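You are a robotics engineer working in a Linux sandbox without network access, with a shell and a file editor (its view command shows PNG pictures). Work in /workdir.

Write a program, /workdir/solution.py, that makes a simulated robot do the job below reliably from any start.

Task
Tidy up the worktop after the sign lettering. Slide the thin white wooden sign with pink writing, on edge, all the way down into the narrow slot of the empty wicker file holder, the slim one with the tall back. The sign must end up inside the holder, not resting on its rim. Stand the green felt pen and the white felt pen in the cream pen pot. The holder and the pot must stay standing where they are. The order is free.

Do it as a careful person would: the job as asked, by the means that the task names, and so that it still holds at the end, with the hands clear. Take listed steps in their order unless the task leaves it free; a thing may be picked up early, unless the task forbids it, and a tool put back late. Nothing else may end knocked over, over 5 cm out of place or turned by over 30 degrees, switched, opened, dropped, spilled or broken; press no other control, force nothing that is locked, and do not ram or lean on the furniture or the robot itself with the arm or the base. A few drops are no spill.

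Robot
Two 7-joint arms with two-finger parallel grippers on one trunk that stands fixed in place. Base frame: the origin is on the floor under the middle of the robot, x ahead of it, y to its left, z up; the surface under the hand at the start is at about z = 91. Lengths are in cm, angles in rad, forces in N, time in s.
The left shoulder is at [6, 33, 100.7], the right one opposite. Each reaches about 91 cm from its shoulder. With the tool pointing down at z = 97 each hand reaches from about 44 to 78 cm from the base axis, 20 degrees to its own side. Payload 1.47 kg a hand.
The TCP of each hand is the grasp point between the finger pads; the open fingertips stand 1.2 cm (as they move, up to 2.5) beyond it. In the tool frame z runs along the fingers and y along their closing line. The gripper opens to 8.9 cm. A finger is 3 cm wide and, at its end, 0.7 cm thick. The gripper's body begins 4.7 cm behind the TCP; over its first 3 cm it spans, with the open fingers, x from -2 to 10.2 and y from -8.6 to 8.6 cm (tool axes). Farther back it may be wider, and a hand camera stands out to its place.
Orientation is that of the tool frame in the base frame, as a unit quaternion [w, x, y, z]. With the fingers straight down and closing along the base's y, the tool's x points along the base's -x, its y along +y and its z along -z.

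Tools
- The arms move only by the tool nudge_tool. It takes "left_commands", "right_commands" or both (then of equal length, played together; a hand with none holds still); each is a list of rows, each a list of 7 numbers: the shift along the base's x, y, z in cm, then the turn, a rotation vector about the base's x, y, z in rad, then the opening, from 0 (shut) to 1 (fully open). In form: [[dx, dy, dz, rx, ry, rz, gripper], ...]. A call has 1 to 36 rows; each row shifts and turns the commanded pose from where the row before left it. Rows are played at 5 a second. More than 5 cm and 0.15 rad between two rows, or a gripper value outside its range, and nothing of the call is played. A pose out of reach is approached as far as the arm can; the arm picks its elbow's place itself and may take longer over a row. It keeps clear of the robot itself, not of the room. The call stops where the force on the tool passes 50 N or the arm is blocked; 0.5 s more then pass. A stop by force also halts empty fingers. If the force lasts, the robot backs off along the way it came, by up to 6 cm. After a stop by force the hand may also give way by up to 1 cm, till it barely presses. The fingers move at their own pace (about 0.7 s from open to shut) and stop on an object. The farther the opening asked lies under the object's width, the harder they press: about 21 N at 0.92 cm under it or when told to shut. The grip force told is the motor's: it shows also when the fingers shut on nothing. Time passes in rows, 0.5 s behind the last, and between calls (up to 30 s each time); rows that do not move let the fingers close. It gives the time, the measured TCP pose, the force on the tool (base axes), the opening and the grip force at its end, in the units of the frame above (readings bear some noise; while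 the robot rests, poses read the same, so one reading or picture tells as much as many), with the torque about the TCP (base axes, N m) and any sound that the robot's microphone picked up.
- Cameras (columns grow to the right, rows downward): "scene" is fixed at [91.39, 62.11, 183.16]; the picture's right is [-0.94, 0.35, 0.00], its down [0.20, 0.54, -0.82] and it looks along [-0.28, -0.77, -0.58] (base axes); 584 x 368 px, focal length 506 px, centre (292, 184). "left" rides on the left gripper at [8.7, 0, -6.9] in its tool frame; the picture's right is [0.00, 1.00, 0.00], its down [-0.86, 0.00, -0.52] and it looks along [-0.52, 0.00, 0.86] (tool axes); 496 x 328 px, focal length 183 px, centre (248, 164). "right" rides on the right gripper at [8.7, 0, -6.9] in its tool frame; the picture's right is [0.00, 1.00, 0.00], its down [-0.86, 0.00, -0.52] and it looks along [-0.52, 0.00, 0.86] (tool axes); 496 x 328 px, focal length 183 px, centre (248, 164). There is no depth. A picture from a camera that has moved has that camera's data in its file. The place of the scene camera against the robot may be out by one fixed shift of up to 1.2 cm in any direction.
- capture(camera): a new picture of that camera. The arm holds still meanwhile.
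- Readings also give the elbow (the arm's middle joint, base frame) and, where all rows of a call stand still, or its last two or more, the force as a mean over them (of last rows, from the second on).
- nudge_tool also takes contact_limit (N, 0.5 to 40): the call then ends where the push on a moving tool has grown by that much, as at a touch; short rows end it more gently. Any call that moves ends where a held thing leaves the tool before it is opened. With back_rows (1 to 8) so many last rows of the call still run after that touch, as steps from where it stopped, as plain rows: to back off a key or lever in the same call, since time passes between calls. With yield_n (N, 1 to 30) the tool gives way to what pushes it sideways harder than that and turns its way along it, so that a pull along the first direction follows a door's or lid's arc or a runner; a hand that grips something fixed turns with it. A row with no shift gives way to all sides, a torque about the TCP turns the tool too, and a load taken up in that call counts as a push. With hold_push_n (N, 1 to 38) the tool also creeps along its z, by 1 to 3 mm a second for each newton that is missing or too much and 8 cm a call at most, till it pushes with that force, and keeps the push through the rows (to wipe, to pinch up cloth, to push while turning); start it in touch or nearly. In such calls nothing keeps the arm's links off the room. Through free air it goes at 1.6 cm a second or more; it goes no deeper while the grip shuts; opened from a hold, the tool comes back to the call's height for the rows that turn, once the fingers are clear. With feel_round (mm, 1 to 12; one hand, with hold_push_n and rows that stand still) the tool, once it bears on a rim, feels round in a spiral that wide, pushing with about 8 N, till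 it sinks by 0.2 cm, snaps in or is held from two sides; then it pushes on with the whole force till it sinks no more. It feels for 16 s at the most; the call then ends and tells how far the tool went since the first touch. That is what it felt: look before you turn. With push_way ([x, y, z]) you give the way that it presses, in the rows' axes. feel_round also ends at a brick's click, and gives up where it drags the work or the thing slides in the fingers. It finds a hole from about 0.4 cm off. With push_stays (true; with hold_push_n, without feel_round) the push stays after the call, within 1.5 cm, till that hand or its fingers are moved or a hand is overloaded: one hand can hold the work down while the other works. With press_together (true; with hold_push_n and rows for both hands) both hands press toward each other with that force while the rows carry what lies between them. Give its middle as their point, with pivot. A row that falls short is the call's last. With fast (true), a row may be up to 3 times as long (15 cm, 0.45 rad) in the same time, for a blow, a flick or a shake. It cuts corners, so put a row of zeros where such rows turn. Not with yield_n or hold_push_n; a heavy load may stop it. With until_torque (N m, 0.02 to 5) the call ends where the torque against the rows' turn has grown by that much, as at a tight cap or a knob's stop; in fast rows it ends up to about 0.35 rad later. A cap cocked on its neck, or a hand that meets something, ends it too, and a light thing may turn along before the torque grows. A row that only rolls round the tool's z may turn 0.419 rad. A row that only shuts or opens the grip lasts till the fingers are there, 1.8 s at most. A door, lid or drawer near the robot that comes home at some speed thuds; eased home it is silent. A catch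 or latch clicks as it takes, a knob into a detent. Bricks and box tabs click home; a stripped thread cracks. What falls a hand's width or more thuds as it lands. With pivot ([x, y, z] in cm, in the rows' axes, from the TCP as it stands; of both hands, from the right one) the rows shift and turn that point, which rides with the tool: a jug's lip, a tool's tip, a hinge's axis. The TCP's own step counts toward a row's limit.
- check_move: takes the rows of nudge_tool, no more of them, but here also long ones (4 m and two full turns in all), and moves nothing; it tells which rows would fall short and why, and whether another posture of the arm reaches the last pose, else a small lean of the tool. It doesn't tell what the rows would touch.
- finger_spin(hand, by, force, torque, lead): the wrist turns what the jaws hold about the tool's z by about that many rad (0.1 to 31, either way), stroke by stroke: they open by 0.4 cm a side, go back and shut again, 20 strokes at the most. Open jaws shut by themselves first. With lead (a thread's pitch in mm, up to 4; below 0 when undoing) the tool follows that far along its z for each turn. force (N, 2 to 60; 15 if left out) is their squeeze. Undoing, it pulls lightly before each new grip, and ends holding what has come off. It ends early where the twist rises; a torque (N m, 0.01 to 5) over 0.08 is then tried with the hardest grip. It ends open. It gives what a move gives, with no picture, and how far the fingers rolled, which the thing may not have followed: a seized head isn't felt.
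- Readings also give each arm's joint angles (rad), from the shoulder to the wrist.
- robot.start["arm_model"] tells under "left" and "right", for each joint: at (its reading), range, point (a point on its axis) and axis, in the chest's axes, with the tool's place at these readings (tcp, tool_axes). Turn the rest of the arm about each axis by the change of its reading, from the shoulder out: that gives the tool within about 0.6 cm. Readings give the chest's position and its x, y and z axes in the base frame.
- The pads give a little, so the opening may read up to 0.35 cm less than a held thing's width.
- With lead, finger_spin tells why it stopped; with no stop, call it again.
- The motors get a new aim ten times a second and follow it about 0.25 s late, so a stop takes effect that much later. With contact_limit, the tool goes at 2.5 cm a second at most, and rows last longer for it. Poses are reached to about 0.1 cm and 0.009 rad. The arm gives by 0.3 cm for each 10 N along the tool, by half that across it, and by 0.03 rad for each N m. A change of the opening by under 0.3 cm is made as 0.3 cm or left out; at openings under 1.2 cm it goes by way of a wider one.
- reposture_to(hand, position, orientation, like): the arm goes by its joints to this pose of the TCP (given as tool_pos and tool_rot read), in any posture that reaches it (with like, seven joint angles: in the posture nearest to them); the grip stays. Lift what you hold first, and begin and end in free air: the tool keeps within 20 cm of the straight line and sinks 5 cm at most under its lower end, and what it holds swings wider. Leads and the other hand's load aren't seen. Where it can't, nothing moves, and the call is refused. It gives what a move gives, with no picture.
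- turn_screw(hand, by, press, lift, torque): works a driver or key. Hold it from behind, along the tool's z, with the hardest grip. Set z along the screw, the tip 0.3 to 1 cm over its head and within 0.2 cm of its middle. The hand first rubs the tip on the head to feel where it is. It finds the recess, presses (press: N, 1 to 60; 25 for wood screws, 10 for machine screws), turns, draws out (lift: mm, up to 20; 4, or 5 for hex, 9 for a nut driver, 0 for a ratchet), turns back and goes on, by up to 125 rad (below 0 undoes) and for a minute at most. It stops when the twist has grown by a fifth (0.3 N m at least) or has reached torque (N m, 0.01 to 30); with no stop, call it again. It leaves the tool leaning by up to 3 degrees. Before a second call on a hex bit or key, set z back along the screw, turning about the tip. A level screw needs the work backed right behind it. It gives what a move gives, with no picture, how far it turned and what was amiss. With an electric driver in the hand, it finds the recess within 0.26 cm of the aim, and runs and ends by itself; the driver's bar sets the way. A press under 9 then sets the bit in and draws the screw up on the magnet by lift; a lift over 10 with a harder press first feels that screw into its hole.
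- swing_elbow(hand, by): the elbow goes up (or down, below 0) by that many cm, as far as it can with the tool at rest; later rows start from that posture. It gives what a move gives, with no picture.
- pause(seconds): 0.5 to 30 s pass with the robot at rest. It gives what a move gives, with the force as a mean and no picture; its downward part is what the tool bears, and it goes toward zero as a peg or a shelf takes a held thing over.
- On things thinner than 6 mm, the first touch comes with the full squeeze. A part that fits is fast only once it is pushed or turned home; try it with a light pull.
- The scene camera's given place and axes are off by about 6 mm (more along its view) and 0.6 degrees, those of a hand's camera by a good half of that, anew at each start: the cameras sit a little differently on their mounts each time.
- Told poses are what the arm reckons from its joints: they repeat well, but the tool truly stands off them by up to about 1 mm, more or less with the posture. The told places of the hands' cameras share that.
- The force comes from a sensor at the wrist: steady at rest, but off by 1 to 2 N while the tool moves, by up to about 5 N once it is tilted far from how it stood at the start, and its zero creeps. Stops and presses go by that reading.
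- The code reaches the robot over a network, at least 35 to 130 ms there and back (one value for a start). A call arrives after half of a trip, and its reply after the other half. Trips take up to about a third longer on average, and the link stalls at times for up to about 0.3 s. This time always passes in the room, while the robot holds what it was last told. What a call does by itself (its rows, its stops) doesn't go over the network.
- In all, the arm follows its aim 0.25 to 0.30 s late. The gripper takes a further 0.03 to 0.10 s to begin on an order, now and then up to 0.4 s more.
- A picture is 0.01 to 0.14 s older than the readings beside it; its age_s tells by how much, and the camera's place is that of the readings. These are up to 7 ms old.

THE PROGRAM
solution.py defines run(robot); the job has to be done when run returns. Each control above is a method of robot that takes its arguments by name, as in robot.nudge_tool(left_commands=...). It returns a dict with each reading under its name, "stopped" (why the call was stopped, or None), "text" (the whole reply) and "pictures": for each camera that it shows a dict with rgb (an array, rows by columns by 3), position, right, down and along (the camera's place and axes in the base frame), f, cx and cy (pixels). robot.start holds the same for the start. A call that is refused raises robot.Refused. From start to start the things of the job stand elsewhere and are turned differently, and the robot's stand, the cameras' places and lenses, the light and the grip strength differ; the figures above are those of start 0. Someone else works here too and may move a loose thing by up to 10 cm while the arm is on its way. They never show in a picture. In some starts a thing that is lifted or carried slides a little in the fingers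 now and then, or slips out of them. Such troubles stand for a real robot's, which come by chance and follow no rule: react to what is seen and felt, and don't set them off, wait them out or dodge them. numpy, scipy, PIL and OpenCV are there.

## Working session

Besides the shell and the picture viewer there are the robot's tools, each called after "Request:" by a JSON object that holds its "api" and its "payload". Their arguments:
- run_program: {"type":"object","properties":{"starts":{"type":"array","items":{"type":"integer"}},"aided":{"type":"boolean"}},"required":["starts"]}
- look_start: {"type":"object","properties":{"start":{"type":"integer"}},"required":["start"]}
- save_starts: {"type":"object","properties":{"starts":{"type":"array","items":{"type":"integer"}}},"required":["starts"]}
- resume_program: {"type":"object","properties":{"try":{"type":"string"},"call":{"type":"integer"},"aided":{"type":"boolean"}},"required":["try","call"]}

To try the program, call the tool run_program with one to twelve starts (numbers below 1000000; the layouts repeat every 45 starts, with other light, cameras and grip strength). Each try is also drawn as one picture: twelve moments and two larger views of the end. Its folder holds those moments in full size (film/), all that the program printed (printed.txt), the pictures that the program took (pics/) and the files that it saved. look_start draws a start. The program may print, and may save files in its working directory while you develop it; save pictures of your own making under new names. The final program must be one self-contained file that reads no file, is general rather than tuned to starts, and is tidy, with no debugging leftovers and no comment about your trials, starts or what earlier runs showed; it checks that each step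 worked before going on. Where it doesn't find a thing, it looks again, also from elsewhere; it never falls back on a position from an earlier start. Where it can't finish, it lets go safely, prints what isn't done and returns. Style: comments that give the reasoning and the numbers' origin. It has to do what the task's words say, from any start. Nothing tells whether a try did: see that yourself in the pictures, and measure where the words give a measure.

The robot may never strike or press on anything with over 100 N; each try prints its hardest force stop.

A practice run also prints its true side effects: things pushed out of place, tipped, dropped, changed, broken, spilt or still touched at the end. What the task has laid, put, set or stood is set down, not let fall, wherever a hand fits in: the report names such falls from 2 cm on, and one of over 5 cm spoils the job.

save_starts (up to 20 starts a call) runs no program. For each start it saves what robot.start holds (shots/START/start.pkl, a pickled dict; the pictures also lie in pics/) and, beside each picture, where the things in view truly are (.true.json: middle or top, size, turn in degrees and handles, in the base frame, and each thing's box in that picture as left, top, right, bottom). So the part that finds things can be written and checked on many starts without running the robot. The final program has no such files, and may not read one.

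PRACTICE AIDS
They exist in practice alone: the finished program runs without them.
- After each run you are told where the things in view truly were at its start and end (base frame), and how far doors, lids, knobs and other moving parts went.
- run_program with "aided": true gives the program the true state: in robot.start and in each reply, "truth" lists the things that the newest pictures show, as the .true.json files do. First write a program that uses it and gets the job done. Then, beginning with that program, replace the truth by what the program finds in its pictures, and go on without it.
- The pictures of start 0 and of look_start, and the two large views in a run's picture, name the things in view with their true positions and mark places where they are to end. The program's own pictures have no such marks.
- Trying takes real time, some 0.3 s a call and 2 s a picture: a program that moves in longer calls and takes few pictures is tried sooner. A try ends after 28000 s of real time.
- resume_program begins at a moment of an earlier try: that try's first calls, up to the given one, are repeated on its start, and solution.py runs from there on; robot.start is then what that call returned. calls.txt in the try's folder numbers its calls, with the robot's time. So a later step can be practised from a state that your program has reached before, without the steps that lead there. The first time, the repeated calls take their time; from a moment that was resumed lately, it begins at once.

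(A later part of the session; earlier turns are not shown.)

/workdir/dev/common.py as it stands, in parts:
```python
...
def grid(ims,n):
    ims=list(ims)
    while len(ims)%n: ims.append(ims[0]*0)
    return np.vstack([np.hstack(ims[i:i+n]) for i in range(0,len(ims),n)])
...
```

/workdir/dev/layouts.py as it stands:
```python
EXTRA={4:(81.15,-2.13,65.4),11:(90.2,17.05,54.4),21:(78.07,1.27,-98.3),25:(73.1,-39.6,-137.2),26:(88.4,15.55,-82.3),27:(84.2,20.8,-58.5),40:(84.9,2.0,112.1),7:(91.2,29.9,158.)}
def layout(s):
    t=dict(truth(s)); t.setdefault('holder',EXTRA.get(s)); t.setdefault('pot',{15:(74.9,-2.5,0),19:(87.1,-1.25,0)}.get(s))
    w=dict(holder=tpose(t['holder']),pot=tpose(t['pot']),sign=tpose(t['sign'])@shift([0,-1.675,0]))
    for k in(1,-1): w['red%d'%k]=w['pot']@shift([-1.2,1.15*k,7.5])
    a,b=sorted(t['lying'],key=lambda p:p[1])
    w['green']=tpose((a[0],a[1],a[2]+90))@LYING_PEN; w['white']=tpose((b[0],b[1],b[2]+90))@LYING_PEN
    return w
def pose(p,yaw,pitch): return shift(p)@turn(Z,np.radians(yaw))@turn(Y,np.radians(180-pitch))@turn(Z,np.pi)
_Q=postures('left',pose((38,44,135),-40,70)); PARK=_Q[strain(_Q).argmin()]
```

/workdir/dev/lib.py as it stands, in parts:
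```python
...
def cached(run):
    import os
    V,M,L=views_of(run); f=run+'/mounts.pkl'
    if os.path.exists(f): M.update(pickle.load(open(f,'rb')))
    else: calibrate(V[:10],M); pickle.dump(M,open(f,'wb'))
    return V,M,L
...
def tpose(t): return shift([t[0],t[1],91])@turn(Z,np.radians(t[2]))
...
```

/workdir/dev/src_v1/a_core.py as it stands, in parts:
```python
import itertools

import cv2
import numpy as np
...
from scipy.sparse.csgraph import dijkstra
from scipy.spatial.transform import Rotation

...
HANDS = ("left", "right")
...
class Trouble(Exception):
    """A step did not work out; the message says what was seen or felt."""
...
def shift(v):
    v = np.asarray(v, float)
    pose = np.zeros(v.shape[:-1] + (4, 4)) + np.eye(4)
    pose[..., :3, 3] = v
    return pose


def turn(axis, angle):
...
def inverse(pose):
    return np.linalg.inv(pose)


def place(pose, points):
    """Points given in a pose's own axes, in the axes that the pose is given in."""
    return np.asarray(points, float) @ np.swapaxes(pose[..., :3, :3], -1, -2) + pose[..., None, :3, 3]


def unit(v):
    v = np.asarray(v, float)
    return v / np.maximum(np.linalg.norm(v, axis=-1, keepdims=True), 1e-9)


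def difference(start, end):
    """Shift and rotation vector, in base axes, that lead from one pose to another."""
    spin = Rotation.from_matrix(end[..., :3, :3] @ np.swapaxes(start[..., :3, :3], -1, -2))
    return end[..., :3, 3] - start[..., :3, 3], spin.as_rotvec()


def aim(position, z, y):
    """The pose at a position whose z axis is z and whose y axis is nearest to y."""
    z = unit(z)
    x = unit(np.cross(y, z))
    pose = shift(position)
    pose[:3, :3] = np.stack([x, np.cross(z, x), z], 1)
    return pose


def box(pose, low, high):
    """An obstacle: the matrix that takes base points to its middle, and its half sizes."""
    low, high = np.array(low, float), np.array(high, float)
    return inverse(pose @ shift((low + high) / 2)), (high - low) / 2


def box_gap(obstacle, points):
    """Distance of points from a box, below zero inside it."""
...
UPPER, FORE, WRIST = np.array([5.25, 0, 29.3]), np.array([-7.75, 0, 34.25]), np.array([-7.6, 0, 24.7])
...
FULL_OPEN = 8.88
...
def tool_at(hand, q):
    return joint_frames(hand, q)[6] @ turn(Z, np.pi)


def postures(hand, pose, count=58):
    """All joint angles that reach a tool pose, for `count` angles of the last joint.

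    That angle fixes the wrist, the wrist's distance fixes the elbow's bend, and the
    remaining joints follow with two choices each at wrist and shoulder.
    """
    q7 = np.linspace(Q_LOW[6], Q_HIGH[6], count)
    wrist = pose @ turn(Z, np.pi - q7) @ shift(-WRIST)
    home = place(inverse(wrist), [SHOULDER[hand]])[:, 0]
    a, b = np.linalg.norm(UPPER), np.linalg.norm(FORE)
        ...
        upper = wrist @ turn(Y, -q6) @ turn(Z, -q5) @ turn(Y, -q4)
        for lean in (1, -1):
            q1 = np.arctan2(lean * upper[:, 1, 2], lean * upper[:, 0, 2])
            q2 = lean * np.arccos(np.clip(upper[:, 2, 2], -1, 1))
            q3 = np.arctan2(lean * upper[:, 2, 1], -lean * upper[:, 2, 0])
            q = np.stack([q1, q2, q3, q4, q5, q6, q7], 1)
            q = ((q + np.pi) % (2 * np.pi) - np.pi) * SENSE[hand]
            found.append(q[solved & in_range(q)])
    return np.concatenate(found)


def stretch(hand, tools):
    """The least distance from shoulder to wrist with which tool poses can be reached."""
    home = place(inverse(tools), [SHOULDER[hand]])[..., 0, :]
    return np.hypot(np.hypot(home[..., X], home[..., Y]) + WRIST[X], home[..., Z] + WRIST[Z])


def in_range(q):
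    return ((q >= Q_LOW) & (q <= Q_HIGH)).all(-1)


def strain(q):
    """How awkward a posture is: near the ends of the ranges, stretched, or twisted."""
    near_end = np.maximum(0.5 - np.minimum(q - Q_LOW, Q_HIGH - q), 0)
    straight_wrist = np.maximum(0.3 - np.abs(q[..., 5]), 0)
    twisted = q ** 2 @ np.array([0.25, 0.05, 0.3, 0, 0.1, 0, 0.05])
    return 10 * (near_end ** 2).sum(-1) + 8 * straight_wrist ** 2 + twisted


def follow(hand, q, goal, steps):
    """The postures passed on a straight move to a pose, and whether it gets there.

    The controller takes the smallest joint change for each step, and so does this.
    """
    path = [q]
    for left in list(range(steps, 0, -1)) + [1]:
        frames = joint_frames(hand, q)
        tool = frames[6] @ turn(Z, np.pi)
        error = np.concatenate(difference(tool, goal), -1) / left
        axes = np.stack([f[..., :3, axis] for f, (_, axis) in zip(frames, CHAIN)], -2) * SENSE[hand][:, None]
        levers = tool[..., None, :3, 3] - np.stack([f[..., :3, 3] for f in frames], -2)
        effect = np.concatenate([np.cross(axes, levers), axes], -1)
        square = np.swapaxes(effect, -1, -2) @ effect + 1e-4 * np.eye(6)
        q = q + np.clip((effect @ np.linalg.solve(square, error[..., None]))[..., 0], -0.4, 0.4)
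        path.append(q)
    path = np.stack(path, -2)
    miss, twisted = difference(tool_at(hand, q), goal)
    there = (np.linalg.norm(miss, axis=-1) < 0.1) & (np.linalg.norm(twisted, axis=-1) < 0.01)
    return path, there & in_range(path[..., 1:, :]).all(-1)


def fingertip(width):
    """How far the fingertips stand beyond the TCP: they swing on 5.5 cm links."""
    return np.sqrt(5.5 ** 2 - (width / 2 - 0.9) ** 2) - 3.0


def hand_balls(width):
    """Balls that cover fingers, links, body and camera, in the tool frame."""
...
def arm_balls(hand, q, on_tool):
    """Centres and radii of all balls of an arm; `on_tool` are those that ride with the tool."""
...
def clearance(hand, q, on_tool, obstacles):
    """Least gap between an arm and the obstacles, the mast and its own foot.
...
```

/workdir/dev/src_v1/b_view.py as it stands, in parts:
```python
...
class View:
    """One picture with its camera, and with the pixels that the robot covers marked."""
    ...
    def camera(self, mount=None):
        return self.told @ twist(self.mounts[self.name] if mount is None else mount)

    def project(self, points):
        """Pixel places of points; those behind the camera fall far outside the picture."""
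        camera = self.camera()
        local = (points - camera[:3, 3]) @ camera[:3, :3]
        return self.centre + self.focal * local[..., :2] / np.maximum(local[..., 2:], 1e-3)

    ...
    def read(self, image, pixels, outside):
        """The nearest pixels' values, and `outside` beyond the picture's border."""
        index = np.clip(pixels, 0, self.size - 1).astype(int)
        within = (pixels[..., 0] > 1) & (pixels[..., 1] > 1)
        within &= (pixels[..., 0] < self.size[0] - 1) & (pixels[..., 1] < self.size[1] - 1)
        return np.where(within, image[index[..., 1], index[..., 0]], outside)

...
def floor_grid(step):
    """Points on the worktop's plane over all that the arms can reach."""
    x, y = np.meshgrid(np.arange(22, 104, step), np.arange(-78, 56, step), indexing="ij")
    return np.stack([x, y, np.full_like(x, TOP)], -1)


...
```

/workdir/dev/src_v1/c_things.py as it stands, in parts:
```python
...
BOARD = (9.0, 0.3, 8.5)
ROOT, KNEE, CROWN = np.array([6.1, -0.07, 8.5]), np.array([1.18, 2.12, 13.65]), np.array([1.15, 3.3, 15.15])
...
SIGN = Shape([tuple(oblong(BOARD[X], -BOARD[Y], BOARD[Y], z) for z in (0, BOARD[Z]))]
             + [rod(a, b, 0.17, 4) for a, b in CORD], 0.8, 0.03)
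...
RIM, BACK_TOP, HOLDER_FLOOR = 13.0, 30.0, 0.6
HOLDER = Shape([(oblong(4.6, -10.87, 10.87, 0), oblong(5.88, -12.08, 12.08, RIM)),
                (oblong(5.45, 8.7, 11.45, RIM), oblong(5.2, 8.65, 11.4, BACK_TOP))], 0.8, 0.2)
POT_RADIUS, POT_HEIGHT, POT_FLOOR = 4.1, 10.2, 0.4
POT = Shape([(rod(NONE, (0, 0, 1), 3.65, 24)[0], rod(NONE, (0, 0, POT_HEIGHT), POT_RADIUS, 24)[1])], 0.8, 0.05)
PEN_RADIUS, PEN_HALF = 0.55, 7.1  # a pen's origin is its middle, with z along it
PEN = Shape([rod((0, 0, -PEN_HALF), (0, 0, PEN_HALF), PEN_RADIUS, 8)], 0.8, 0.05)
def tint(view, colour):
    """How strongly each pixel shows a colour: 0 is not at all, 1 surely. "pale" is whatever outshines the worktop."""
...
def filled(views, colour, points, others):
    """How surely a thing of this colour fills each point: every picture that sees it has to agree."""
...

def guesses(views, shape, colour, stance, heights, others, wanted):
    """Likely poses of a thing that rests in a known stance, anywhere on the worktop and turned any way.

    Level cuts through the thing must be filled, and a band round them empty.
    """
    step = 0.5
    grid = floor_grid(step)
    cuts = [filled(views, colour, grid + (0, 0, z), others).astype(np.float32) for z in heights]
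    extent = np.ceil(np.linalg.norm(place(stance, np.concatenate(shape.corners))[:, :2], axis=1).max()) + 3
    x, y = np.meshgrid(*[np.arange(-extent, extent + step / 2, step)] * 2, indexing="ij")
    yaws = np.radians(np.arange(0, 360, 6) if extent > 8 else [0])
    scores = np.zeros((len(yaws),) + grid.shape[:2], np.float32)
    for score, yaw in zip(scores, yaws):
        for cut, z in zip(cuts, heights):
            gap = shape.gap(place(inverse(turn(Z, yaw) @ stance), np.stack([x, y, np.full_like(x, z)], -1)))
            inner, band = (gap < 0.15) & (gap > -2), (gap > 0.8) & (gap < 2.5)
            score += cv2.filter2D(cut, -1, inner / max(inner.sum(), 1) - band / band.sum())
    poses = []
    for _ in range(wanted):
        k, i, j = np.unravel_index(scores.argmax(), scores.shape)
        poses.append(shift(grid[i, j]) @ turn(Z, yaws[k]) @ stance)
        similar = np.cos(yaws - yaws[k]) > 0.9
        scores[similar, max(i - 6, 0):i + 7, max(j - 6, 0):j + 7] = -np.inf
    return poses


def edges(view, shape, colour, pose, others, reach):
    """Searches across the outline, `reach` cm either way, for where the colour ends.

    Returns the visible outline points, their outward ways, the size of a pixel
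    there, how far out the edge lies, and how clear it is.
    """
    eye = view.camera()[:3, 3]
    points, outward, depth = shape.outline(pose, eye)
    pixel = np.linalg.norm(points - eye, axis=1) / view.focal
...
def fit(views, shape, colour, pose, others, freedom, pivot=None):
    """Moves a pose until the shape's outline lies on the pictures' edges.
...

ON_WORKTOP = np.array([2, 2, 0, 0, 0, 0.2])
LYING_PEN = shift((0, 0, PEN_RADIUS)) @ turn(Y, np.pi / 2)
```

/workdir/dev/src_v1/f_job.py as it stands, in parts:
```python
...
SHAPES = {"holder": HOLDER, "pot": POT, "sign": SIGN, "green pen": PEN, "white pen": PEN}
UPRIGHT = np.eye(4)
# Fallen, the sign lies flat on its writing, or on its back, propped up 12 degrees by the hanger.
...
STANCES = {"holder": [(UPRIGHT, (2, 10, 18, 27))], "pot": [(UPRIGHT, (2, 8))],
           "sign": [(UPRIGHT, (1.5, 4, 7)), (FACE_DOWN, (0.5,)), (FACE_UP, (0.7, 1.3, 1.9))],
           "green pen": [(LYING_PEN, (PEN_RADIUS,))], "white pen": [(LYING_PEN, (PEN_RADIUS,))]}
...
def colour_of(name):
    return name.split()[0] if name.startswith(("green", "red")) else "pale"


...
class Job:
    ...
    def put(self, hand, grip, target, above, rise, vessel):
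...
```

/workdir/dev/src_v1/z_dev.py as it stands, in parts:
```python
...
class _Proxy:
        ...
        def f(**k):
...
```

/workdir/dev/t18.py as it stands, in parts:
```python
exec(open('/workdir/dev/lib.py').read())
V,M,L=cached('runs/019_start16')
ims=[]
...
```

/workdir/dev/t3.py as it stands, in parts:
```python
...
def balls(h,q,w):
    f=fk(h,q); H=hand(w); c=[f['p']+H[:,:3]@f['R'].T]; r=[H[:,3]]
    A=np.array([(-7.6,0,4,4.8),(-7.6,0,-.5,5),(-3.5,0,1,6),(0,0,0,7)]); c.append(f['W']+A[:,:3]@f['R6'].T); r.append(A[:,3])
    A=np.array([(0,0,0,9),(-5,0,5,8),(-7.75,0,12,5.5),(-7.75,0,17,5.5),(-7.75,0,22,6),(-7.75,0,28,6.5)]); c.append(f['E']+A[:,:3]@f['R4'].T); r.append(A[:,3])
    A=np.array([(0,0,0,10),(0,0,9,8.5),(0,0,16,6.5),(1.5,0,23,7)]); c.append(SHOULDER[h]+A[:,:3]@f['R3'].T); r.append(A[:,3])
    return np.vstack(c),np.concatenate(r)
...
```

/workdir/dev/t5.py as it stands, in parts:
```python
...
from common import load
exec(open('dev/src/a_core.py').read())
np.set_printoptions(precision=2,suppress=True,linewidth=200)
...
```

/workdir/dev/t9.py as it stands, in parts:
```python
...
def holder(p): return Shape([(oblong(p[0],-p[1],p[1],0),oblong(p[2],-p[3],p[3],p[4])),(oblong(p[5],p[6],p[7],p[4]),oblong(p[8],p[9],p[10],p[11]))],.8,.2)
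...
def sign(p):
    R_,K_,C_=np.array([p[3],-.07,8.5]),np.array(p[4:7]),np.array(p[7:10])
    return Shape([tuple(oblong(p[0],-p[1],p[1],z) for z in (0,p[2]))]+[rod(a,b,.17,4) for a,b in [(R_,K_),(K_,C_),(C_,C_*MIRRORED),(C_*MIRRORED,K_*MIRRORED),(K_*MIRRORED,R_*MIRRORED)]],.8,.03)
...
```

View /workdir/dev/m.png

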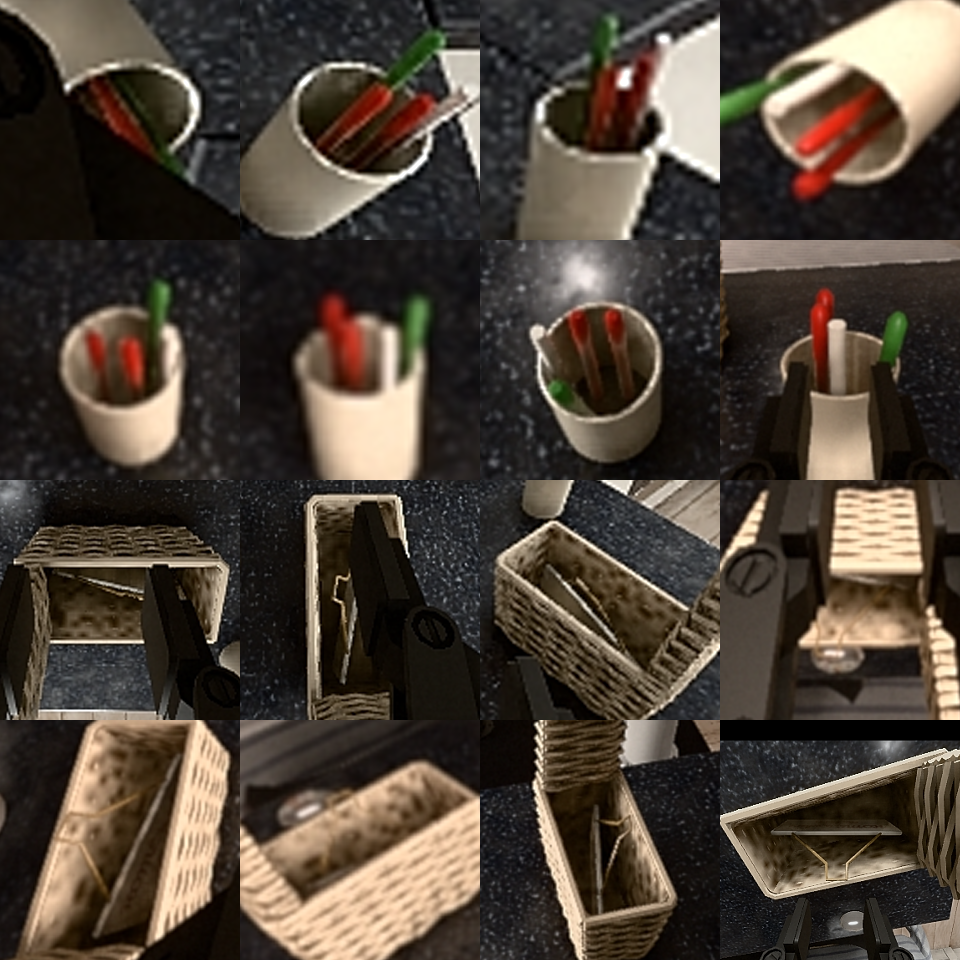

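```bash
cd /workdir; python - <<'E'
p='dev/src/a_core.py'; s=open(p).read()
s=s.replace("import itertools\n","import itertools\nfrom collections import Counter, namedtuple\n")
s=s.replace('''def aim(position''','''def apart(a, b):
    """The distance and the angle between two poses."""
    return tuple(np.linalg.norm(part, axis=-1) for part in difference(a, b))


def raised(pose, height):
    return shift((0, 0, height)) @ pose


def aim(position''')
s=s.replace('''    miss, twisted = difference(tool_at(hand, q), goal)
    there = (np.linalg.norm(miss, axis=-1) < 0.1) & (np.linalg.norm(twisted, axis=-1) < 0.01)
    return path, there & in_range(path[..., 1:, :]).all(-1)''','''    distance, angle = apart(tool_at(hand, q), goal)
    return path, (distance < 0.1) & (angle < 0.01) & in_range(path[..., 1:, :]).all(-1)''')
open(p,'w').write(s)

p='dev/src/c_things.py'; s=open(p).read()
s=s.replace('''        else:
            below =''','''        elif colour == "white":
            # A narrow streak that is bluer than the cream pot beside it.
            strength = cv2.morphologyEx(blue, cv2.MORPH_TOPHAT, np.ones((9, 9))) / (blue + 20) / 0.25
        else:
            below =''')
s=s.replace('''def guesses(views, shape, colour, stance, heights, others, wanted):
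    """Likely poses of a thing that rests in a known stance, anywhere on the worktop and turned any way.
''','''def guesses(views, shape, colour, stance, heights, others, wanted, near=None):
    """Likely poses of a thing that rests in a known stance on the worktop, turned any way.
''').replace('''    grid = floor_grid(step)
    cuts =''','''    grid = floor_grid(step)
    allowed = np.linalg.norm(grid[..., :2] - near[:2, 3], axis=-1) < 12 if near is not None else True
    cuts =''').replace('''    poses = []
    for _ in range(wanted):''','''    scores, poses = np.where(allowed, scores, -np.inf), []
    for _ in range(wanted):''')
s=s[:s.index('ON_WORKTOP = ')].rstrip()+'\n'
open(p,'w').write(s)
E
cat > dev/src/d_plan.py <<'E'


# ---------------------------------------------------------------- grips, places and ways

# A thing's pose where it rests, its pose clear above that, and how poor a choice the place is.
Place = namedtuple("Place", "low high cost")
# A way for an arm to hold a thing at a place: its postures clear above, and drawn back from the grip.
Visit = namedtuple("Visit", "place cost high back")
Move = namedtuple("Move", "cost hand grip take put")
LIFT = 5.0  # how far a thing goes straight up from the worktop


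class Grip:
    """A way to hold a thing: the tool's pose in the thing's frame, and the fingers' widths.

    They come `gaping` wide, shut to `held`, and let go by opening to `loose`.
    """

    def __init__(self, pose, held, gaping, loose, cost):
        self.pose, self.held, self.gaping, self.loose, self.cost = pose, held, gaping, loose, cost


def grip_at(tips, z, y, held, gaping, loose, cost):
    return Grip(aim(tips, z, y) @ shift((0, 0, -fingertip(held))), held, gaping, loose, cost)


def sign_grips():
    """Grips on the hanger's neck, which stays above the holder's rim, and on the board's corners.

    On the neck the pads must keep off the sloping cord below, which would squeeze the sign out.
    """
    up, across = unit((CROWN - KNEE) * (0, 1, 1)), np.array([1.0, 0, 0])
    knee, grips = KNEE * (0, 1, 1), []
    for flip in (1, -1):
        for lean in np.radians(np.arange(-100, 101, 12.5)):
            # Shut across the neck's width; an edge of the 3 cm pads crosses it 0.3 cm above the knee.
            z = np.array([0, np.sin(lean), -np.cos(lean)])
            side = np.cross(across, z)
            slant = up @ side
            offset = 1.06 * slant * side if -up @ z > abs(slant) else 1.5 * np.sign(slant) * side + 0.75 * z
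            grips.append(grip_at(knee + 0.3 * up + offset, z, flip * across, 2.7, 4.2, 4.2, 0.15 * lean ** 2))
        for lean in np.radians(np.arange(-60, 61, 15)):
            # Shut flat on the neck, which lets the hand come from along the board.
            z = np.sin(lean) * across - np.cos(lean) * up
            grips.append(grip_at(knee + 1.15 * up + 1.1 * z, z, flip * np.cross(up, across), 0.4, 2.0, 2.0, 1.5))
        for lean, end in itertools.product(np.radians([0, 30, 55, 80]), (1, -1)):
            z = np.array([-end * np.sin(lean), 0, -np.cos(lean)])
            grips.append(grip_at((end * 7.9, 0, 7.2) + z, z, (0, flip, 0), 0.6, 2.6, 2.6, 1.0))
    return grips


def pen_grips():
    """Grips at the +z end of a pen that lies with its x axis down, the fingertips just off the worktop.

    Held so, the fingers stay above the pot's rim when the pen stands on the pot's floor.
    They let go narrowly, as other pens stand close by.
    """
    grips = []
    for lean, inset in ((0, -0.2), (0.25, 0), (0.5, 0.3)):
        z, x = np.array([np.cos(lean), 0, -np.sin(lean)]), np.array([np.sin(lean), 0, np.cos(lean)])
        lowest_corner = np.array([PEN_RADIUS - 0.12, 0, PEN_HALF - inset])
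        grips.append(grip_at(lowest_corner - 1.5 * x, z, (0, -1, 0), 1.0, 2.3, 1.7, 6 * lean ** 2))
    return grips


def lifts(shape, pose):
    """The places from which a thing can be lifted: a pen may be taken at either end."""
    alike = [pose, pose @ turn(X, np.pi)] if shape is PEN else [pose]
    return [Place(low, raised(low, LIFT), 0) for low in alike]


def slot_places(holder):
    """Where the sign may stand in the holder.

    The slot's floor is 19.7 by 7.2 cm and the tall back overhangs it by 1.3 cm, which
    leaves the 18 cm board little play; a little askew it has more. It enters 5 degrees
    more askew, where the slot is wider, and 0.7 cm farther from the back.
    """
    places = []
    for flip, way, (skew, cost) in itertools.product((1, -1), (1, -1), ((14, 0), (19, 0.8), (7, 1))):
        low = holder @ shift((0, -0.55, HOLDER_FLOOR)) @ turn(Z, np.radians(90 * flip + way * skew))
        high = holder @ shift((0, -1.25, RIM + 1.2)) @ turn(Z, np.radians(90 * flip + way * (skew + 5)))
        places.append(Place(low, high, cost))
    return places


def pot_places(pot, standing):
    """Where a pen may stand in the pot, leaning on the rim and clear of the pens in it.

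    A pen that leans straight outward stays as it is put; another may slide along the rim.
    """
    places = []
    rolls = turn(Z, np.radians(np.arange(0, 360, 12))) @ shift((0, 0, PEN_HALF))
    for bearing, foot, askew in itertools.product(np.radians(np.arange(0, 360, 15)), (1.0, 1.8, 2.5), (0, -0.5, 0.5)):
        # At the rim, the pen's axis is a pen's radius and 0.3 cm of play inside the 3.8 cm opening.
        low = np.array([foot * np.cos(askew), foot * np.sin(askew), POT_FLOOR])
        pose = shift(pot[:3, 3]) @ turn(Z, bearing) @ aim(low, (2.95, 0, POT_HEIGHT) - low, (0, 1, 0))
        swept = place(pose, [(0, 0, z) for z in range(15)])[:, None] + [(0, 0, z) for z in range(0, 15, 2)]
        gap = min([PEN.gap(place(inverse(pen), swept)).min() - PEN_RADIUS for pen in standing], default=2)
        if gap > 0.4:
            cost = 3 * max(1.5 - gap, 0) ** 2 + (0.8 if foot > 2 else 0) + abs(askew)
            places += [Place(rolled, raised(rolled, 2 * PEN_HALF + 1.2), cost) for rolled in pose @ rolls]
    return places


def thing_boxes(shape, pose):
    if shape is HOLDER:
        return [box(pose, (-5.9, -12.1, 0), (-4.7, 12.1, RIM)), box(pose, (4.7, -12.1, 0), (5.9, 12.1, RIM)),
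                box(pose, (-5.9, -12.1, 0), (5.9, -10.9, RIM)), box(pose, (-5.7, 8.4, 0), (5.7, 11.8, BACK_TOP))]
    if shape is POT:  # four bars that make an octagon
        return [box(pose @ turn(Z, k * np.pi / 4), (-POT_RADIUS, -1.7, 0), (POT_RADIUS, 1.7, POT_HEIGHT))
                for k in range(4)]
    if shape is SIGN:
        return [box(pose, (-BOARD[X], -BOARD[Y], 0), BOARD), box(pose, (-5, 0, BOARD[Z]), (5, 3.4, 15.3))]
    return [box(pose, (-PEN_RADIUS, -PEN_RADIUS, -PEN_HALF), (PEN_RADIUS, PEN_RADIUS, PEN_HALF))]


def thing_balls(shape, pose):
    """A carried thing as balls."""
    if shape is SIGN:
        points = [(x, 0, z) for x in np.linspace(-8.3, 8.3, 7) for z in (0.7, 4.2, 7.8)] + [(-4, 1, 11), (4, 1, 11)]
    else:
        points = [(0, 0, z) for z in np.linspace(-6.5, 6.5, 7)]
    return np.c_[place(pose, points), np.ones(len(points))]


def room(poses, balls, obstacles):
    """Least gap between the obstacles and balls that ride with each of the poses."""
    centres = place(poses, balls[:, :3])
    return np.min([(box_gap(obstacle, centres) - balls[:, 3]).min(-1) for obstacle in obstacles], 0)


def drawn_back(tool):
    """The pose from which the fingers go straight to a grip, and to which they leave it."""
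    return raised(tool, 1.5) @ shift((0, 0, -5))


def cramped(gap):
    """The cost of passing things closely."""
    return 0.7 * np.maximum(2 - gap, 0) ** 2 + 4 * np.maximum(0.8 - gap, 0)


def promising(hand, lows, highs, costs, balls, obstacles):
    """Indices of the tool poses in reach where the hand alone has room: the best few from each direction."""
    far = np.maximum(stretch(hand, lows), stretch(hand, highs))
    index = np.flatnonzero(far < np.linalg.norm(UPPER) + np.linalg.norm(FORE))
    if not len(index):
        return []
    gap = room(lows[index], balls, obstacles)
    rank = costs[index] + cramped(gap) + 0.3 * np.maximum(far[index] - 60, 0)
    best = {}
    for i in index[gap > 0.2][np.argsort(rank[gap > 0.2])]:
        best.setdefault(tuple(np.round(lows[i, :3, 1:3] * (1, 4)).ravel()), []).append(i)
    return [i for similar in best.values() for i in similar[:3]]


def visits(hand, grip, places, balls, obstacles):
    """The ways for an arm to hold a thing at places, such that it can go straight up, and straight back."""
    lows, highs, costs = map(np.array, zip(*places))
    lows, highs = lows @ grip.pose, highs @ grip.pose
    index, chosen = [], []
    for i in promising(hand, lows, highs, costs, balls, obstacles):
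        q = postures(hand, lows[i])
        if len(q):
            q = q[clearance(hand, q, balls, obstacles) > 0.2]
        for _ in range(5):  # the easiest postures that differ clearly
            if len(q):
                index.append(i)
                chosen.append(q[0])
                q = q[np.abs(q - q[0]).max(1) > 0.45]
    if not index:
        return []
    up, can_rise = follow(hand, np.array(chosen), highs[index], 4)
    out, can_leave = follow(hand, np.array(chosen), drawn_back(lows[index]), 2)
    paths = np.concatenate([up, out], 1)
    gap = clearance(hand, paths, balls, obstacles).min(1)
    cost = costs[index] + strain(paths).max(1) + cramped(gap)
    return [Visit(places[index[k]], cost[k], up[k, -1], out[k, -1])
            for k in np.flatnonzero(can_rise & can_leave & (gap > 0.2))]


def easiest(takes, puts):
    """The move of least cost, given the visits for each hand and grip at its two ends; None if there is none."""
    moves = [Move(take.cost + put.cost + grip.cost + 0.15 * np.abs(take.high - put.high).sum(), hand, grip, take, put)
             for hand, grip in takes for take in takes[hand, grip] for put in puts.get((hand, grip), [])]
    return min(moves, key=lambda move: move.cost, default=None)


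def route(hand, start, goal, balls, obstacles, toll):
    """Postures that lead from start to goal with 3 cm of room, or as much as the two ends have.

    The shortest way through a net of postures is taken, testing its stretches only as
    they come up. `toll` tells what passing each of some tool poses costs besides.
    """
    ends = np.array([start, goal])
    end_gaps = clearance(hand, ends, balls, obstacles)
    first, last = tool_at(hand, ends)[:, :3, 3]
    chance = np.random.default_rng(0)
    share = chance.choice(np.linspace(0, 1, 7), (200, 1))
    nodes = start + share * (goal - start)
    wanted = tool_at(hand, nodes)
    wanted[:, :3, 3] = first + share * (last - first) + chance.normal(0, 6, (200, 3))
    wanted[:, Z, 3] += chance.uniform(0, 25, 200)
    nodes = np.vstack([follow(hand, nodes, wanted, 4)[0][:, -1], nodes + chance.normal(0, 0.45, nodes.shape)])
    nodes = nodes[in_range(nodes)]
    nodes = np.vstack([ends, nodes[clearance(hand, nodes, balls, obstacles) > 1.5]])
    lengths = np.linalg.norm(nodes[:, None] - nodes, axis=-1) + 0.2
    tested = np.eye(len(nodes), dtype=bool)
    for _ in range(2000):
        total, before = dijkstra(lengths, indices=0, return_predecessors=True)
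        if total[1] > 1e5:
            break
        way = [1]
        while way[0]:
            way.insert(0, before[way[0]])
        untested = [(a, b) for a, b in zip(way, way[1:]) if not tested[a, b]]
        if not untested:
            return nodes[way]
        for a, b in untested:
            passed = np.linspace(nodes[a], nodes[b], int(lengths[a, b] / 0.03))
            from_ends = np.linalg.norm(passed[:, None] - ends, axis=-1)
            needed = np.minimum((end_gaps - 0.3 + 3 * from_ends).min(1), 3)
            clear = (clearance(hand, passed, balls, obstacles) > needed).all()
            lengths[a, b] = lengths[b, a] = lengths[a, b] * (1 + toll(tool_at(hand, passed)).mean()) if clear else 1e6
            tested[a, b] = tested[b, a] = True
    raise Trouble(f"there is no clear way for the {hand} arm")
E
python - <<'E'
p='/workdir/dev/src/a_core.py'; s=open(p).read()
s=s.replace('"""All joint angles that reach a tool pose, for `count` angles of the last joint.','"""All joint angles that reach a tool pose, easiest first, for `count` angles of the last joint.')
s=s.replace("    return np.concatenate(found)\n","    found = np.concatenate(found)\n    return found[np.argsort(strain(found))]\n")
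s=s.replace("from scipy.spatial.transform","from scipy.spatial import KDTree\nfrom scipy.spatial.transform")
open(p,'w').write(s)
E
```

```text
(no output)
```

```bash
cd /workdir; cat > dev/src/e_robot.py <<'E'


# ---------------------------------------------------------------- driving the robot

class Arms:
    """The robot's controls, with the latest readings and what each hand is told to do."""

    def __init__(self, robot):
        self.robot, self.readings = robot, robot.start
        self.asked = dict.fromkeys(HANDS, FULL_OPEN)
        self.holding = None  # the hand that holds something
        self.mounts = {name: np.zeros(6) for name in ("scene",) + HANDS}

    def joints(self, hand):
        return np.array(self.readings[hand + "_joint angles"], float)

    def width(self, hand):
        return float(self.readings[hand + "_opening"])

    def tool(self, hand):
        w, x, y, z = self.readings[hand + "_tool_rot"]
        pose = shift(self.readings[hand + "_tool_pos"])
        pose[:3, :3] = Rotation.from_quat([x, y, z, w]).as_matrix()
        return pose

    def view(self, name, picture=None):
        if picture is None:
            picture = self.robot.capture(camera=name)["pictures"][name]
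        balls = [arm_balls(hand, self.joints(hand), hand_balls(self.width(hand))) for hand in HANDS]
        return View(name, picture, self.mounts, [np.concatenate(part) for part in zip(*balls)])

    def views(self):
        return [self.view(name) for name in self.mounts]

    def _call(self, control, **arguments):
        """Runs a control and tells why it was stopped, if it was."""
        try:
            self.readings = getattr(self.robot, control)(**arguments)
        except self.robot.Refused as refusal:
            raise Trouble(f"{control} was refused: {refusal}") from None
        # The thinnest grip reads 0.4 cm, and fingers that are told to shut do so once the thing is gone.
        if self.holding and self.width(self.holding) < 0.15:
            self.holding = None
            raise Trouble("it slipped out of the fingers")
        return self.readings["stopped"]

    def wait(self, seconds):
        self._call("pause", seconds=seconds)

    def set_fingers(self, hand, width):
        self.asked[hand] = width
        self._call("nudge_tool", **{hand + "_commands": [[0.0] * 6 + [width / FULL_OPEN]] * 3})

    def straight(self, hand, goal, step=1.5, touch=None):
        """A straight move in rows of `step` cm. With `touch` (N) it ends at a touch; tells if it was stopped."""
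        way, spin = difference(self.tool(hand), goal)
        count = int(max(np.linalg.norm(way) / step, np.linalg.norm(spin) / (0.05 * step))) + 1
        row = (np.r_[way, spin] / count).tolist() + [self.asked[hand] / FULL_OPEN]
        options = {"contact_limit": touch} if touch else {}
        for done in range(0, count, 36):
            if self._call("nudge_tool", **{hand + "_commands": [row] * min(count - done, 36)}, **options):
                return True
        return False

    def along(self, hand, way):
        """Goes through postures in steps so short that the arm keeps to the line between them."""
        for start, end in zip(way, way[1:]):
            count = int(np.abs(end - start).max() / (0.35 if self.holding == hand else 0.6)) + 1
            for q in np.linspace(start, end, count + 1)[1:]:
                pose = tool_at(hand, q)
                x, y, z, w = Rotation.from_matrix(pose[:3, :3]).as_quat().tolist()
                stopped = self._call("reposture_to", hand=hand, position=pose[:3, 3].tolist(),
                                     orientation=[w, x, y, z], like=q.tolist())
                if stopped:
                    raise Trouble(f"the {hand} arm was stopped: {stopped}")
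E
cat > dev/t19.py <<'E'
exec(open('/workdir/dev/lib.py').read())
V,M,L=cached('runs/019_start16')
H=tpose((47.6,8.8,90)); P=tpose((71,-11.7,0))
def grey(v):
    r,g,b=cv2.split(v.rgb); q=cv2.GaussianBlur((b+5)/(r+5),(0,0),.5)
    return cv2.morphologyEx(q,cv2.MORPH_TOPHAT,np.ones((9,9)))/0.12
def edge(views,f):
    lines=np.array([place(H@shift((x,0,z))@turn(Z,np.radians(a)),[(0,y,0) for y in np.arange(-7,7.1,.5)]) for z in (8.3,9.0) for x in np.arange(-4,4.1,.25) for a in range(-24,25,2)])
    tot=cnt=0
    for v in views:
        eye=v.camera()[:3,3]; ray=lines[...,None,:]+unit(eye-lines)[...,None,:]*np.arange(.5,30,1)[:,None]
        free=np.min([box_gap(b,ray).min(-1) for b in thing_boxes(HOLDER,H)],0)>.2
        val=v.read(np.where(v.robot,-1,f(v).clip(0,1)),v.project(lines),-1); ok=free&(val>=0)
        tot=tot+(val*ok).sum(1); cnt=cnt+ok.sum(1)
    s=tot/(cnt+15); k=s.argmax(); return round(float(s[k]),2),round(float(np.median(s)),2),int(cnt[k]),lines[k].mean(0)
for nm,vs in(('empty',V[3:10]),('in',V[34:41])):
    print(nm,edge(vs,grey),edge(vs,lambda v:tint(v,'white')))
    lat=np.stack(np.meshgrid(*[np.arange(-5,5,.2)]*2,[0],indexing='ij'),-1).reshape(-1,3)+P[:3,3]
    for c in('green','white'):
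        sc=sum(filled(vs,c,lat+(0,0,z),[]) for z in (12,13,14))/3; print('  ',c,sc.max().round(2),lat[sc.argmax()])
E
python dev/t19.py
```

```text
Traceback (most recent call last):
  File "/workdir/dev/t19.py", line 1, in <module>
    exec(open('/workdir/dev/lib.py').read())
    ~~~~^^^^^^^^^^^^^^^^^^^^^^^^^^^^^^^^^^^^
  File "<string>", line 3, in <module>
  File "/workdir/dev/src/f_job.py", line 13, in <module>
    "green pen": [(LYING_PEN, (PEN_RADIUS,))], "white pen": [(LYING_PEN, (PEN_RADIUS,))]}
                   ^^^^^^^^^
NameError: name 'LYING_PEN' is not defined
```

```bash
cd /workdir; sed -i 's/^UPRIGHT = np.eye(4)/UPRIGHT = np.eye(4)\nLYING_PEN = shift((0, 0, PEN_RADIUS)) @ turn(Y, np.pi \/ 2)/' dev/src/f_job.py; python dev/t19.py
```

```text
empty (0.68, 0.47, 57, array([ 47.6,   4.8, 100. ])) (0.72, 0.56, 58, array([ 47.6 ,   5.05, 100.  ]))
   green 0.0 [72.  -6.9 91. ]
   white 0.78 [ 69.8 -11.5  91. ]
in (0.83, 0.47, 145, array([ 47.6,   8.8, 100. ])) (0.85, 0.54, 145, array([ 47.6,   8.8, 100. ]))
   green 0.8 [ 73.8 -14.1  91. ]
   white 0.79 [ 72.8 -14.7  91. ]
```

```bash
cd /workdir; cat > dev/t19.py <<'E'
exec(open('/workdir/dev/lib.py').read())
V,M,L=cached('runs/019_start16')
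H=tpose((47.6,8.8,90)); P=tpose((71,-11.7,0))
def edge(views,f):
    lines=np.array([place(H@shift((x,0,z))@turn(Z,np.radians(a)),[(0,y,0) for y in np.arange(-7,7.1,.5)]) for z in (8.4,9.0) for x in np.arange(-4,4.1,.25) for a in range(-24,25,2)])
    tot=cnt=0
    for v in views:
        eye=v.camera()[:3,3]; ray=lines[...,None,:]+unit(eye-lines)[...,None,:]*np.arange(.5,30,1)[:,None]
        free=np.min([box_gap(b,ray).min(-1) for b in thing_boxes(HOLDER,H)],0)>.6
        im=f(v); side=unit(np.cross(lines[:,-1:]-lines[:,:1],eye-lines))
        a,b,c=[v.read(im,v.project(lines+k*side),0) for k in(0,-.8,.8)]
        ok=free&~v.read(v.robot,v.project(lines),True)
        tot=tot+(np.clip(a-np.maximum(b,c),-.2,.2)/.2*ok).sum(1); cnt=cnt+ok.sum(1)
    s=tot/(cnt+15); k=s.argmax(); return round(float(s[k]),2),round(float(np.median(s)),2),int(cnt[k]),lines[k].mean(0)
R=[(PEN,shift((69.6,-12.5,98.5))),(PEN,shift((70.2,-10.3,98.5)))]
for nm,vs in(('empty',V[3:10]),('in',V[34:41]),('in2',V[32:34])):
    print(nm,edge(vs,lambda v:np.log(v.rgb[...,2]+10)),edge(vs,lambda v:2*np.log((v.rgb[...,2]+10)/(v.rgb[...,0]+10))))
    lat=np.stack(np.meshgrid(*[np.arange(-5,5,.2)]*2,[0],indexing='ij'),-1).reshape(-1,3)+P[:3,3]
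    for z in (13,13.5,14):
        sc=filled(vs,'pale',lat+(0,0,z),[(POT,P),(HOLDER,H)]+R); print('  ',z,sc.max().round(2),lat[sc.argmax()],end='')
    print()
    things=[(POT,P),(HOLDER,H)]+R
    for name,shape in(('white pen',PEN),('sign',SIGN),('green pen',PEN)):
        out=[]
        for stance,hs in STANCES[name]:
            for g in guesses(vs,shape,colour_of(name),stance,hs,things,4):
                p,sh,n=fit(vs,shape,colour_of(name),g,things,np.array([2,2,0,0,0,.2])); out.append((round(float(sh),2),n,p[:2,3].round().tolist()))
        print('    ',name,sorted(out)[::-1][:3])
E
python dev/t19.py
```

```text
empty (0.05, -0.42, 54, array([ 47.6,   4.8, 100. ])) (0.07, -0.39, 54, array([ 47.6,   4.8, 100. ]))
   13 0.68 [ 66.  -12.1  91. ]   13.5 0.68 [ 66.4 -11.1  91. ]   14 0.68 [ 66.6 -14.7  91. ]
     white pen [(0.95, 181, [42.0, -17.0]), (0.95, 180, [42.0, -17.0]), (0.76, 174, [42.0, -15.0])]
     sign [(0.81, 421, [48.0, 20.0]), (0.54, 351, [48.0, 20.0]), (0.31, 457, [42.0, -15.0])]
     green pen [(0.92, 213, [45.0, -21.0]), (0.9, 214, [45.0, -21.0]), (0.74, 215, [45.0, -19.0])]
in (0.75, -0.42, 126, array([ 47.6,   8.8, 100. ])) (0.79, -0.41, 126, array([ 47.6,   8.8, 100. ]))
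   13 0.68 [ 66.2 -15.7  91. ]   13.5 0.68 [ 66.6 -15.7  91. ]   14 0.71 [ 70.6 -15.5  91. ]
     white pen [(0.4, 197, [81.0, -33.0]), (0.39, 197, [81.0, -33.0]), (0.3, 219, [75.0, -26.0])]
     sign [(0.23, 597, [73.0, -34.0]), (0.2, 616, [73.0, -35.0]), (0.2, 371, [36.0, 42.0])]
     green pen [(0.12, 195, [84.0, -29.0]), (0.11, 197, [84.0, -29.0]), (0.1, 165, [79.0, -21.0])]
in2 (0.79, -0.37, 58, array([47.6,  8.8, 99.4])) (0.73, -0.36, 58, array([47.6,  8.8, 99.4]))
   13 0.39 [ 66.  -14.5  91. ]   13.5 0.39 [ 66.  -14.1  91. ]   14 0.39 [ 66.  -14.1  91. ]
     white pen [(0.5, 42, [26.0, 10.0]), (0.48, 42, [26.0, 10.0]), (0.43, 79, [34.0, 42.0])]
     sign [(0.32, 84, [66.0, -26.0]), (0.19, 121, [63.0, -26.0]), (0.17, 203, [35.0, 50.0])]
     green pen [(0.0, 74, [68.0, 54.0]), (0.0, 73, [68.0, 54.0]), (0.0, 70, [68.0, 50.0])]
```

```bash
cd /workdir; python - <<'E'
p='dev/src/c_things.py'; s=open(p).read()
a=s.index('        elif colour == "white":'); b=s.index('        else:\n            below')
s=s[:a]+'''        elif colour == "white":  # only good for comparing neighbours: cream and wicker are less blue
            strength = np.log((blue + 10) ** 2 / (red + 10)) / 0.35
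'''+s[b:]
s=s.replace('''def edges(view,''','''def streaks(views, colour, lines, beside, obstacles):
    """How well each row of points stands out in a colour from the strips `beside` cm to either side.

    Near 1 means that it does so wherever the obstacles let it be seen; plain ground gives 0 or less.
    """
    total, count = 0.0, 0.0
    for view in views:
        eye = view.camera()[:3, 3]
        sight = lines[..., None, :] + unit(eye - lines)[..., None, :] * np.arange(0.5, 30)[:, None]
        seen = ~view.read(view.robot, view.project(lines), True)
        for obstacle in obstacles:
            seen &= box_gap(obstacle, sight).min(-1) > 0.6
        sideways = unit(np.cross(lines[:, -1:] - lines[:, :1], eye - lines))
        left, middle, right = [view.read(tint(view, colour), view.project(lines + side * sideways), 0)
                               for side in (-beside, 0, beside)]
        total = total + (np.clip(middle - np.maximum(left, right), -1, 1) * seen).sum(1)
        count = count + seen.sum(1)
    return total / (count + 0.5 * lines.shape[1])


def edges(view,''')
open(p,'w').write(s)
E
cat > dev/t19.py <<'E'
exec(open('/workdir/dev/lib.py').read()); exec(open('/workdir/dev/layouts.py').read())
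def standing(views,pot,colour,count):
    spots=np.stack(np.meshgrid(*[np.arange(-4.6,4.7,.2)]*2,[14.6],indexing='ij'),-1).reshape(-1,3)
    r=np.linalg.norm(spots[:,:2],axis=1,keepdims=True); spots=spots[r[:,0]<4.6]; r=r[r[:,0]<4.6]
    feet=spots*np.where(r<2.7,1,1.8/np.maximum(r,1e-3)); feet[:,2]=.4
    lines=pot[:3,3]+feet[:,None]+(spots-feet)[:,None]*np.linspace(.72,.97,6)[:,None]
    sc=streaks(views,colour,lines,1.0,[]); out=[]
    for _ in range(count+1):
        k=sc.argmax(); d=np.linalg.norm(spots-spots[k],axis=1); w=np.maximum(sc-.7*sc[k],0)*(d<.8)+1e-9*(d==0)
        out.append((round(float(sc[k]),2),np.average(spots,0,w)[:2]+pot[:2,3])); sc[d<1.3]=-1
    return out
def slot(views,H):
    lines=np.array([place(H@shift((x,0,z))@turn(Z,np.radians(a)),[(0,y,0) for y in np.arange(-7,7.1,1)]) for z in (8.4,9.0) for x in np.arange(-3.9,4,.3) for a in range(-24,25,3)])
    return streaks(views,'white',lines,.8,thing_boxes(HOLDER,H)).max().round(2)
V,M,L=cached('runs/019_start16'); w=layout(16)
for vs in (V[34:41],V[24:26],V[32:34]):
    print([standing(vs,w['pot'],c,n) for c,n in(('red',2),('green',1),('white',1))],slot(vs,w['holder']))
for r in sorted(glob.glob('runs/01[67]_*')):
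    V,M,L=cached(r); w=layout(int(r.split('start')[1])); t=time.time()
    R=standing(V[:10],w['pot'],'red',2); T=np.array([w['red1'][:2,3],w['red-1'][:2,3]])
    print(r,[(s,np.linalg.norm(T-p,axis=1).min().round(2)) for s,p in R],[standing(V[:10],w['pot'],c,0)[0][0] for c in('green','white')],slot(V[:10],w['holder']),round(time.time()-t,1))
E
python dev/t19.py 2>&1 | sed 's/np.float64//g; s/array//g'
```

```text
[[(0.67, ([ 69.62, -12.7 ])), (0.64, ([ 70.16, -10.34])), (0.09, ([ 74.3 , -12.12]))], [(0.68, ([ 73.99, -14.49])), (0.37, ([ 69.94, -11.54]))], [(0.52, ([ 69.83, -15.61])), (0.32, ([ 69.82, -11.5 ]))]] 0.72
[[(0.8, ([ 69.96, -10.38])), (0.8, ([ 69.57, -12.56])), (0.38, ([ 69.18, -15.5 ]))], [(0.77, ([ 73.78, -14.54])), (0.53, ([ 74.63, -13.64]))], [(0.79, ([ 70.01, -15.46])), (0.67, ([ 71.01, -12.41]))]] 0.25
[[(0.67, ([ 69.39, -12.6 ])), (0.67, ([ 69.9, -10.4])), (0.48, ([ 71.34, -10.37]))], [(0.67, ([ 69.84, -11.54])), (0.67, ([ 73.66, -14.49]))], [(0.67, ([ 71.5 , -12.52])), (0.67, ([72.2 , -7.99]))]] 0.8
runs/016_start4 [(0.65, (3.15)), (0.6, (1.17)), (0.17, (1.13))] [0.18, 0.13] 0.34 0.7
runs/017_start0 [(0.87, (2.23)), (0.85, (1.26)), (0.42, (3.27))] [0.01, 0.04] 0.34 0.7
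runs/017_start10 [(0.76, (1.16)), (0.68, (3.18)), (0.09, (1.66))] [0.42, 0.28] 0.06 0.7
runs/017_start11 [(0.76, (2.94)), (0.73, (1.29)), (0.24, (0.84))] [0.29, 0.23] 0.2 0.7
runs/017_start16 [(0.83, (3.08)), (0.8, (1.24)), (0.24, (3.3))] [0.67, 0.63] -0.02 0.7
runs/017_start21 [(0.77, (3.09)), (0.64, (1.27)), (0.17, (2.92))] [0.13, 0.17] -0.1 0.7
runs/017_start25 [(0.72, (2.93)), (0.71, (1.5)), (0.18, (3.64))] [0.14, 0.18] -0.12 0.7
runs/017_start26 [(0.75, (1.27)), (0.55, (3.04)), (0.08, (4.59))] [0.32, 0.35] 0.05 0.7
runs/017_start27 [(0.58, (1.38)), (0.53, (2.96)), (0.06, (4.38))] [0.11, 0.1] -0.13 0.7
runs/017_start37 [(0.49, (2.99)), (0.38, (1.15)), (0.22, (1.01))] [0.31, 0.15] -0.1 0.7
runs/017_start40 [(0.62, (1.52)), (0.47, (3.1)), (0.1, (0.82))] [0.02, 0.12] 0.41 0.7
runs/017_start7 [(0.62, (0.95)), (0.58, (2.26)), (0.45, (3.06))] [0.11, 0.34] 0.15 0.5
runs/017_start9 [(0.57, (1.23)), (0.54, (3.13)), (0.09, (2.37))] [0.1, 0.19] 0.05 0.7
```

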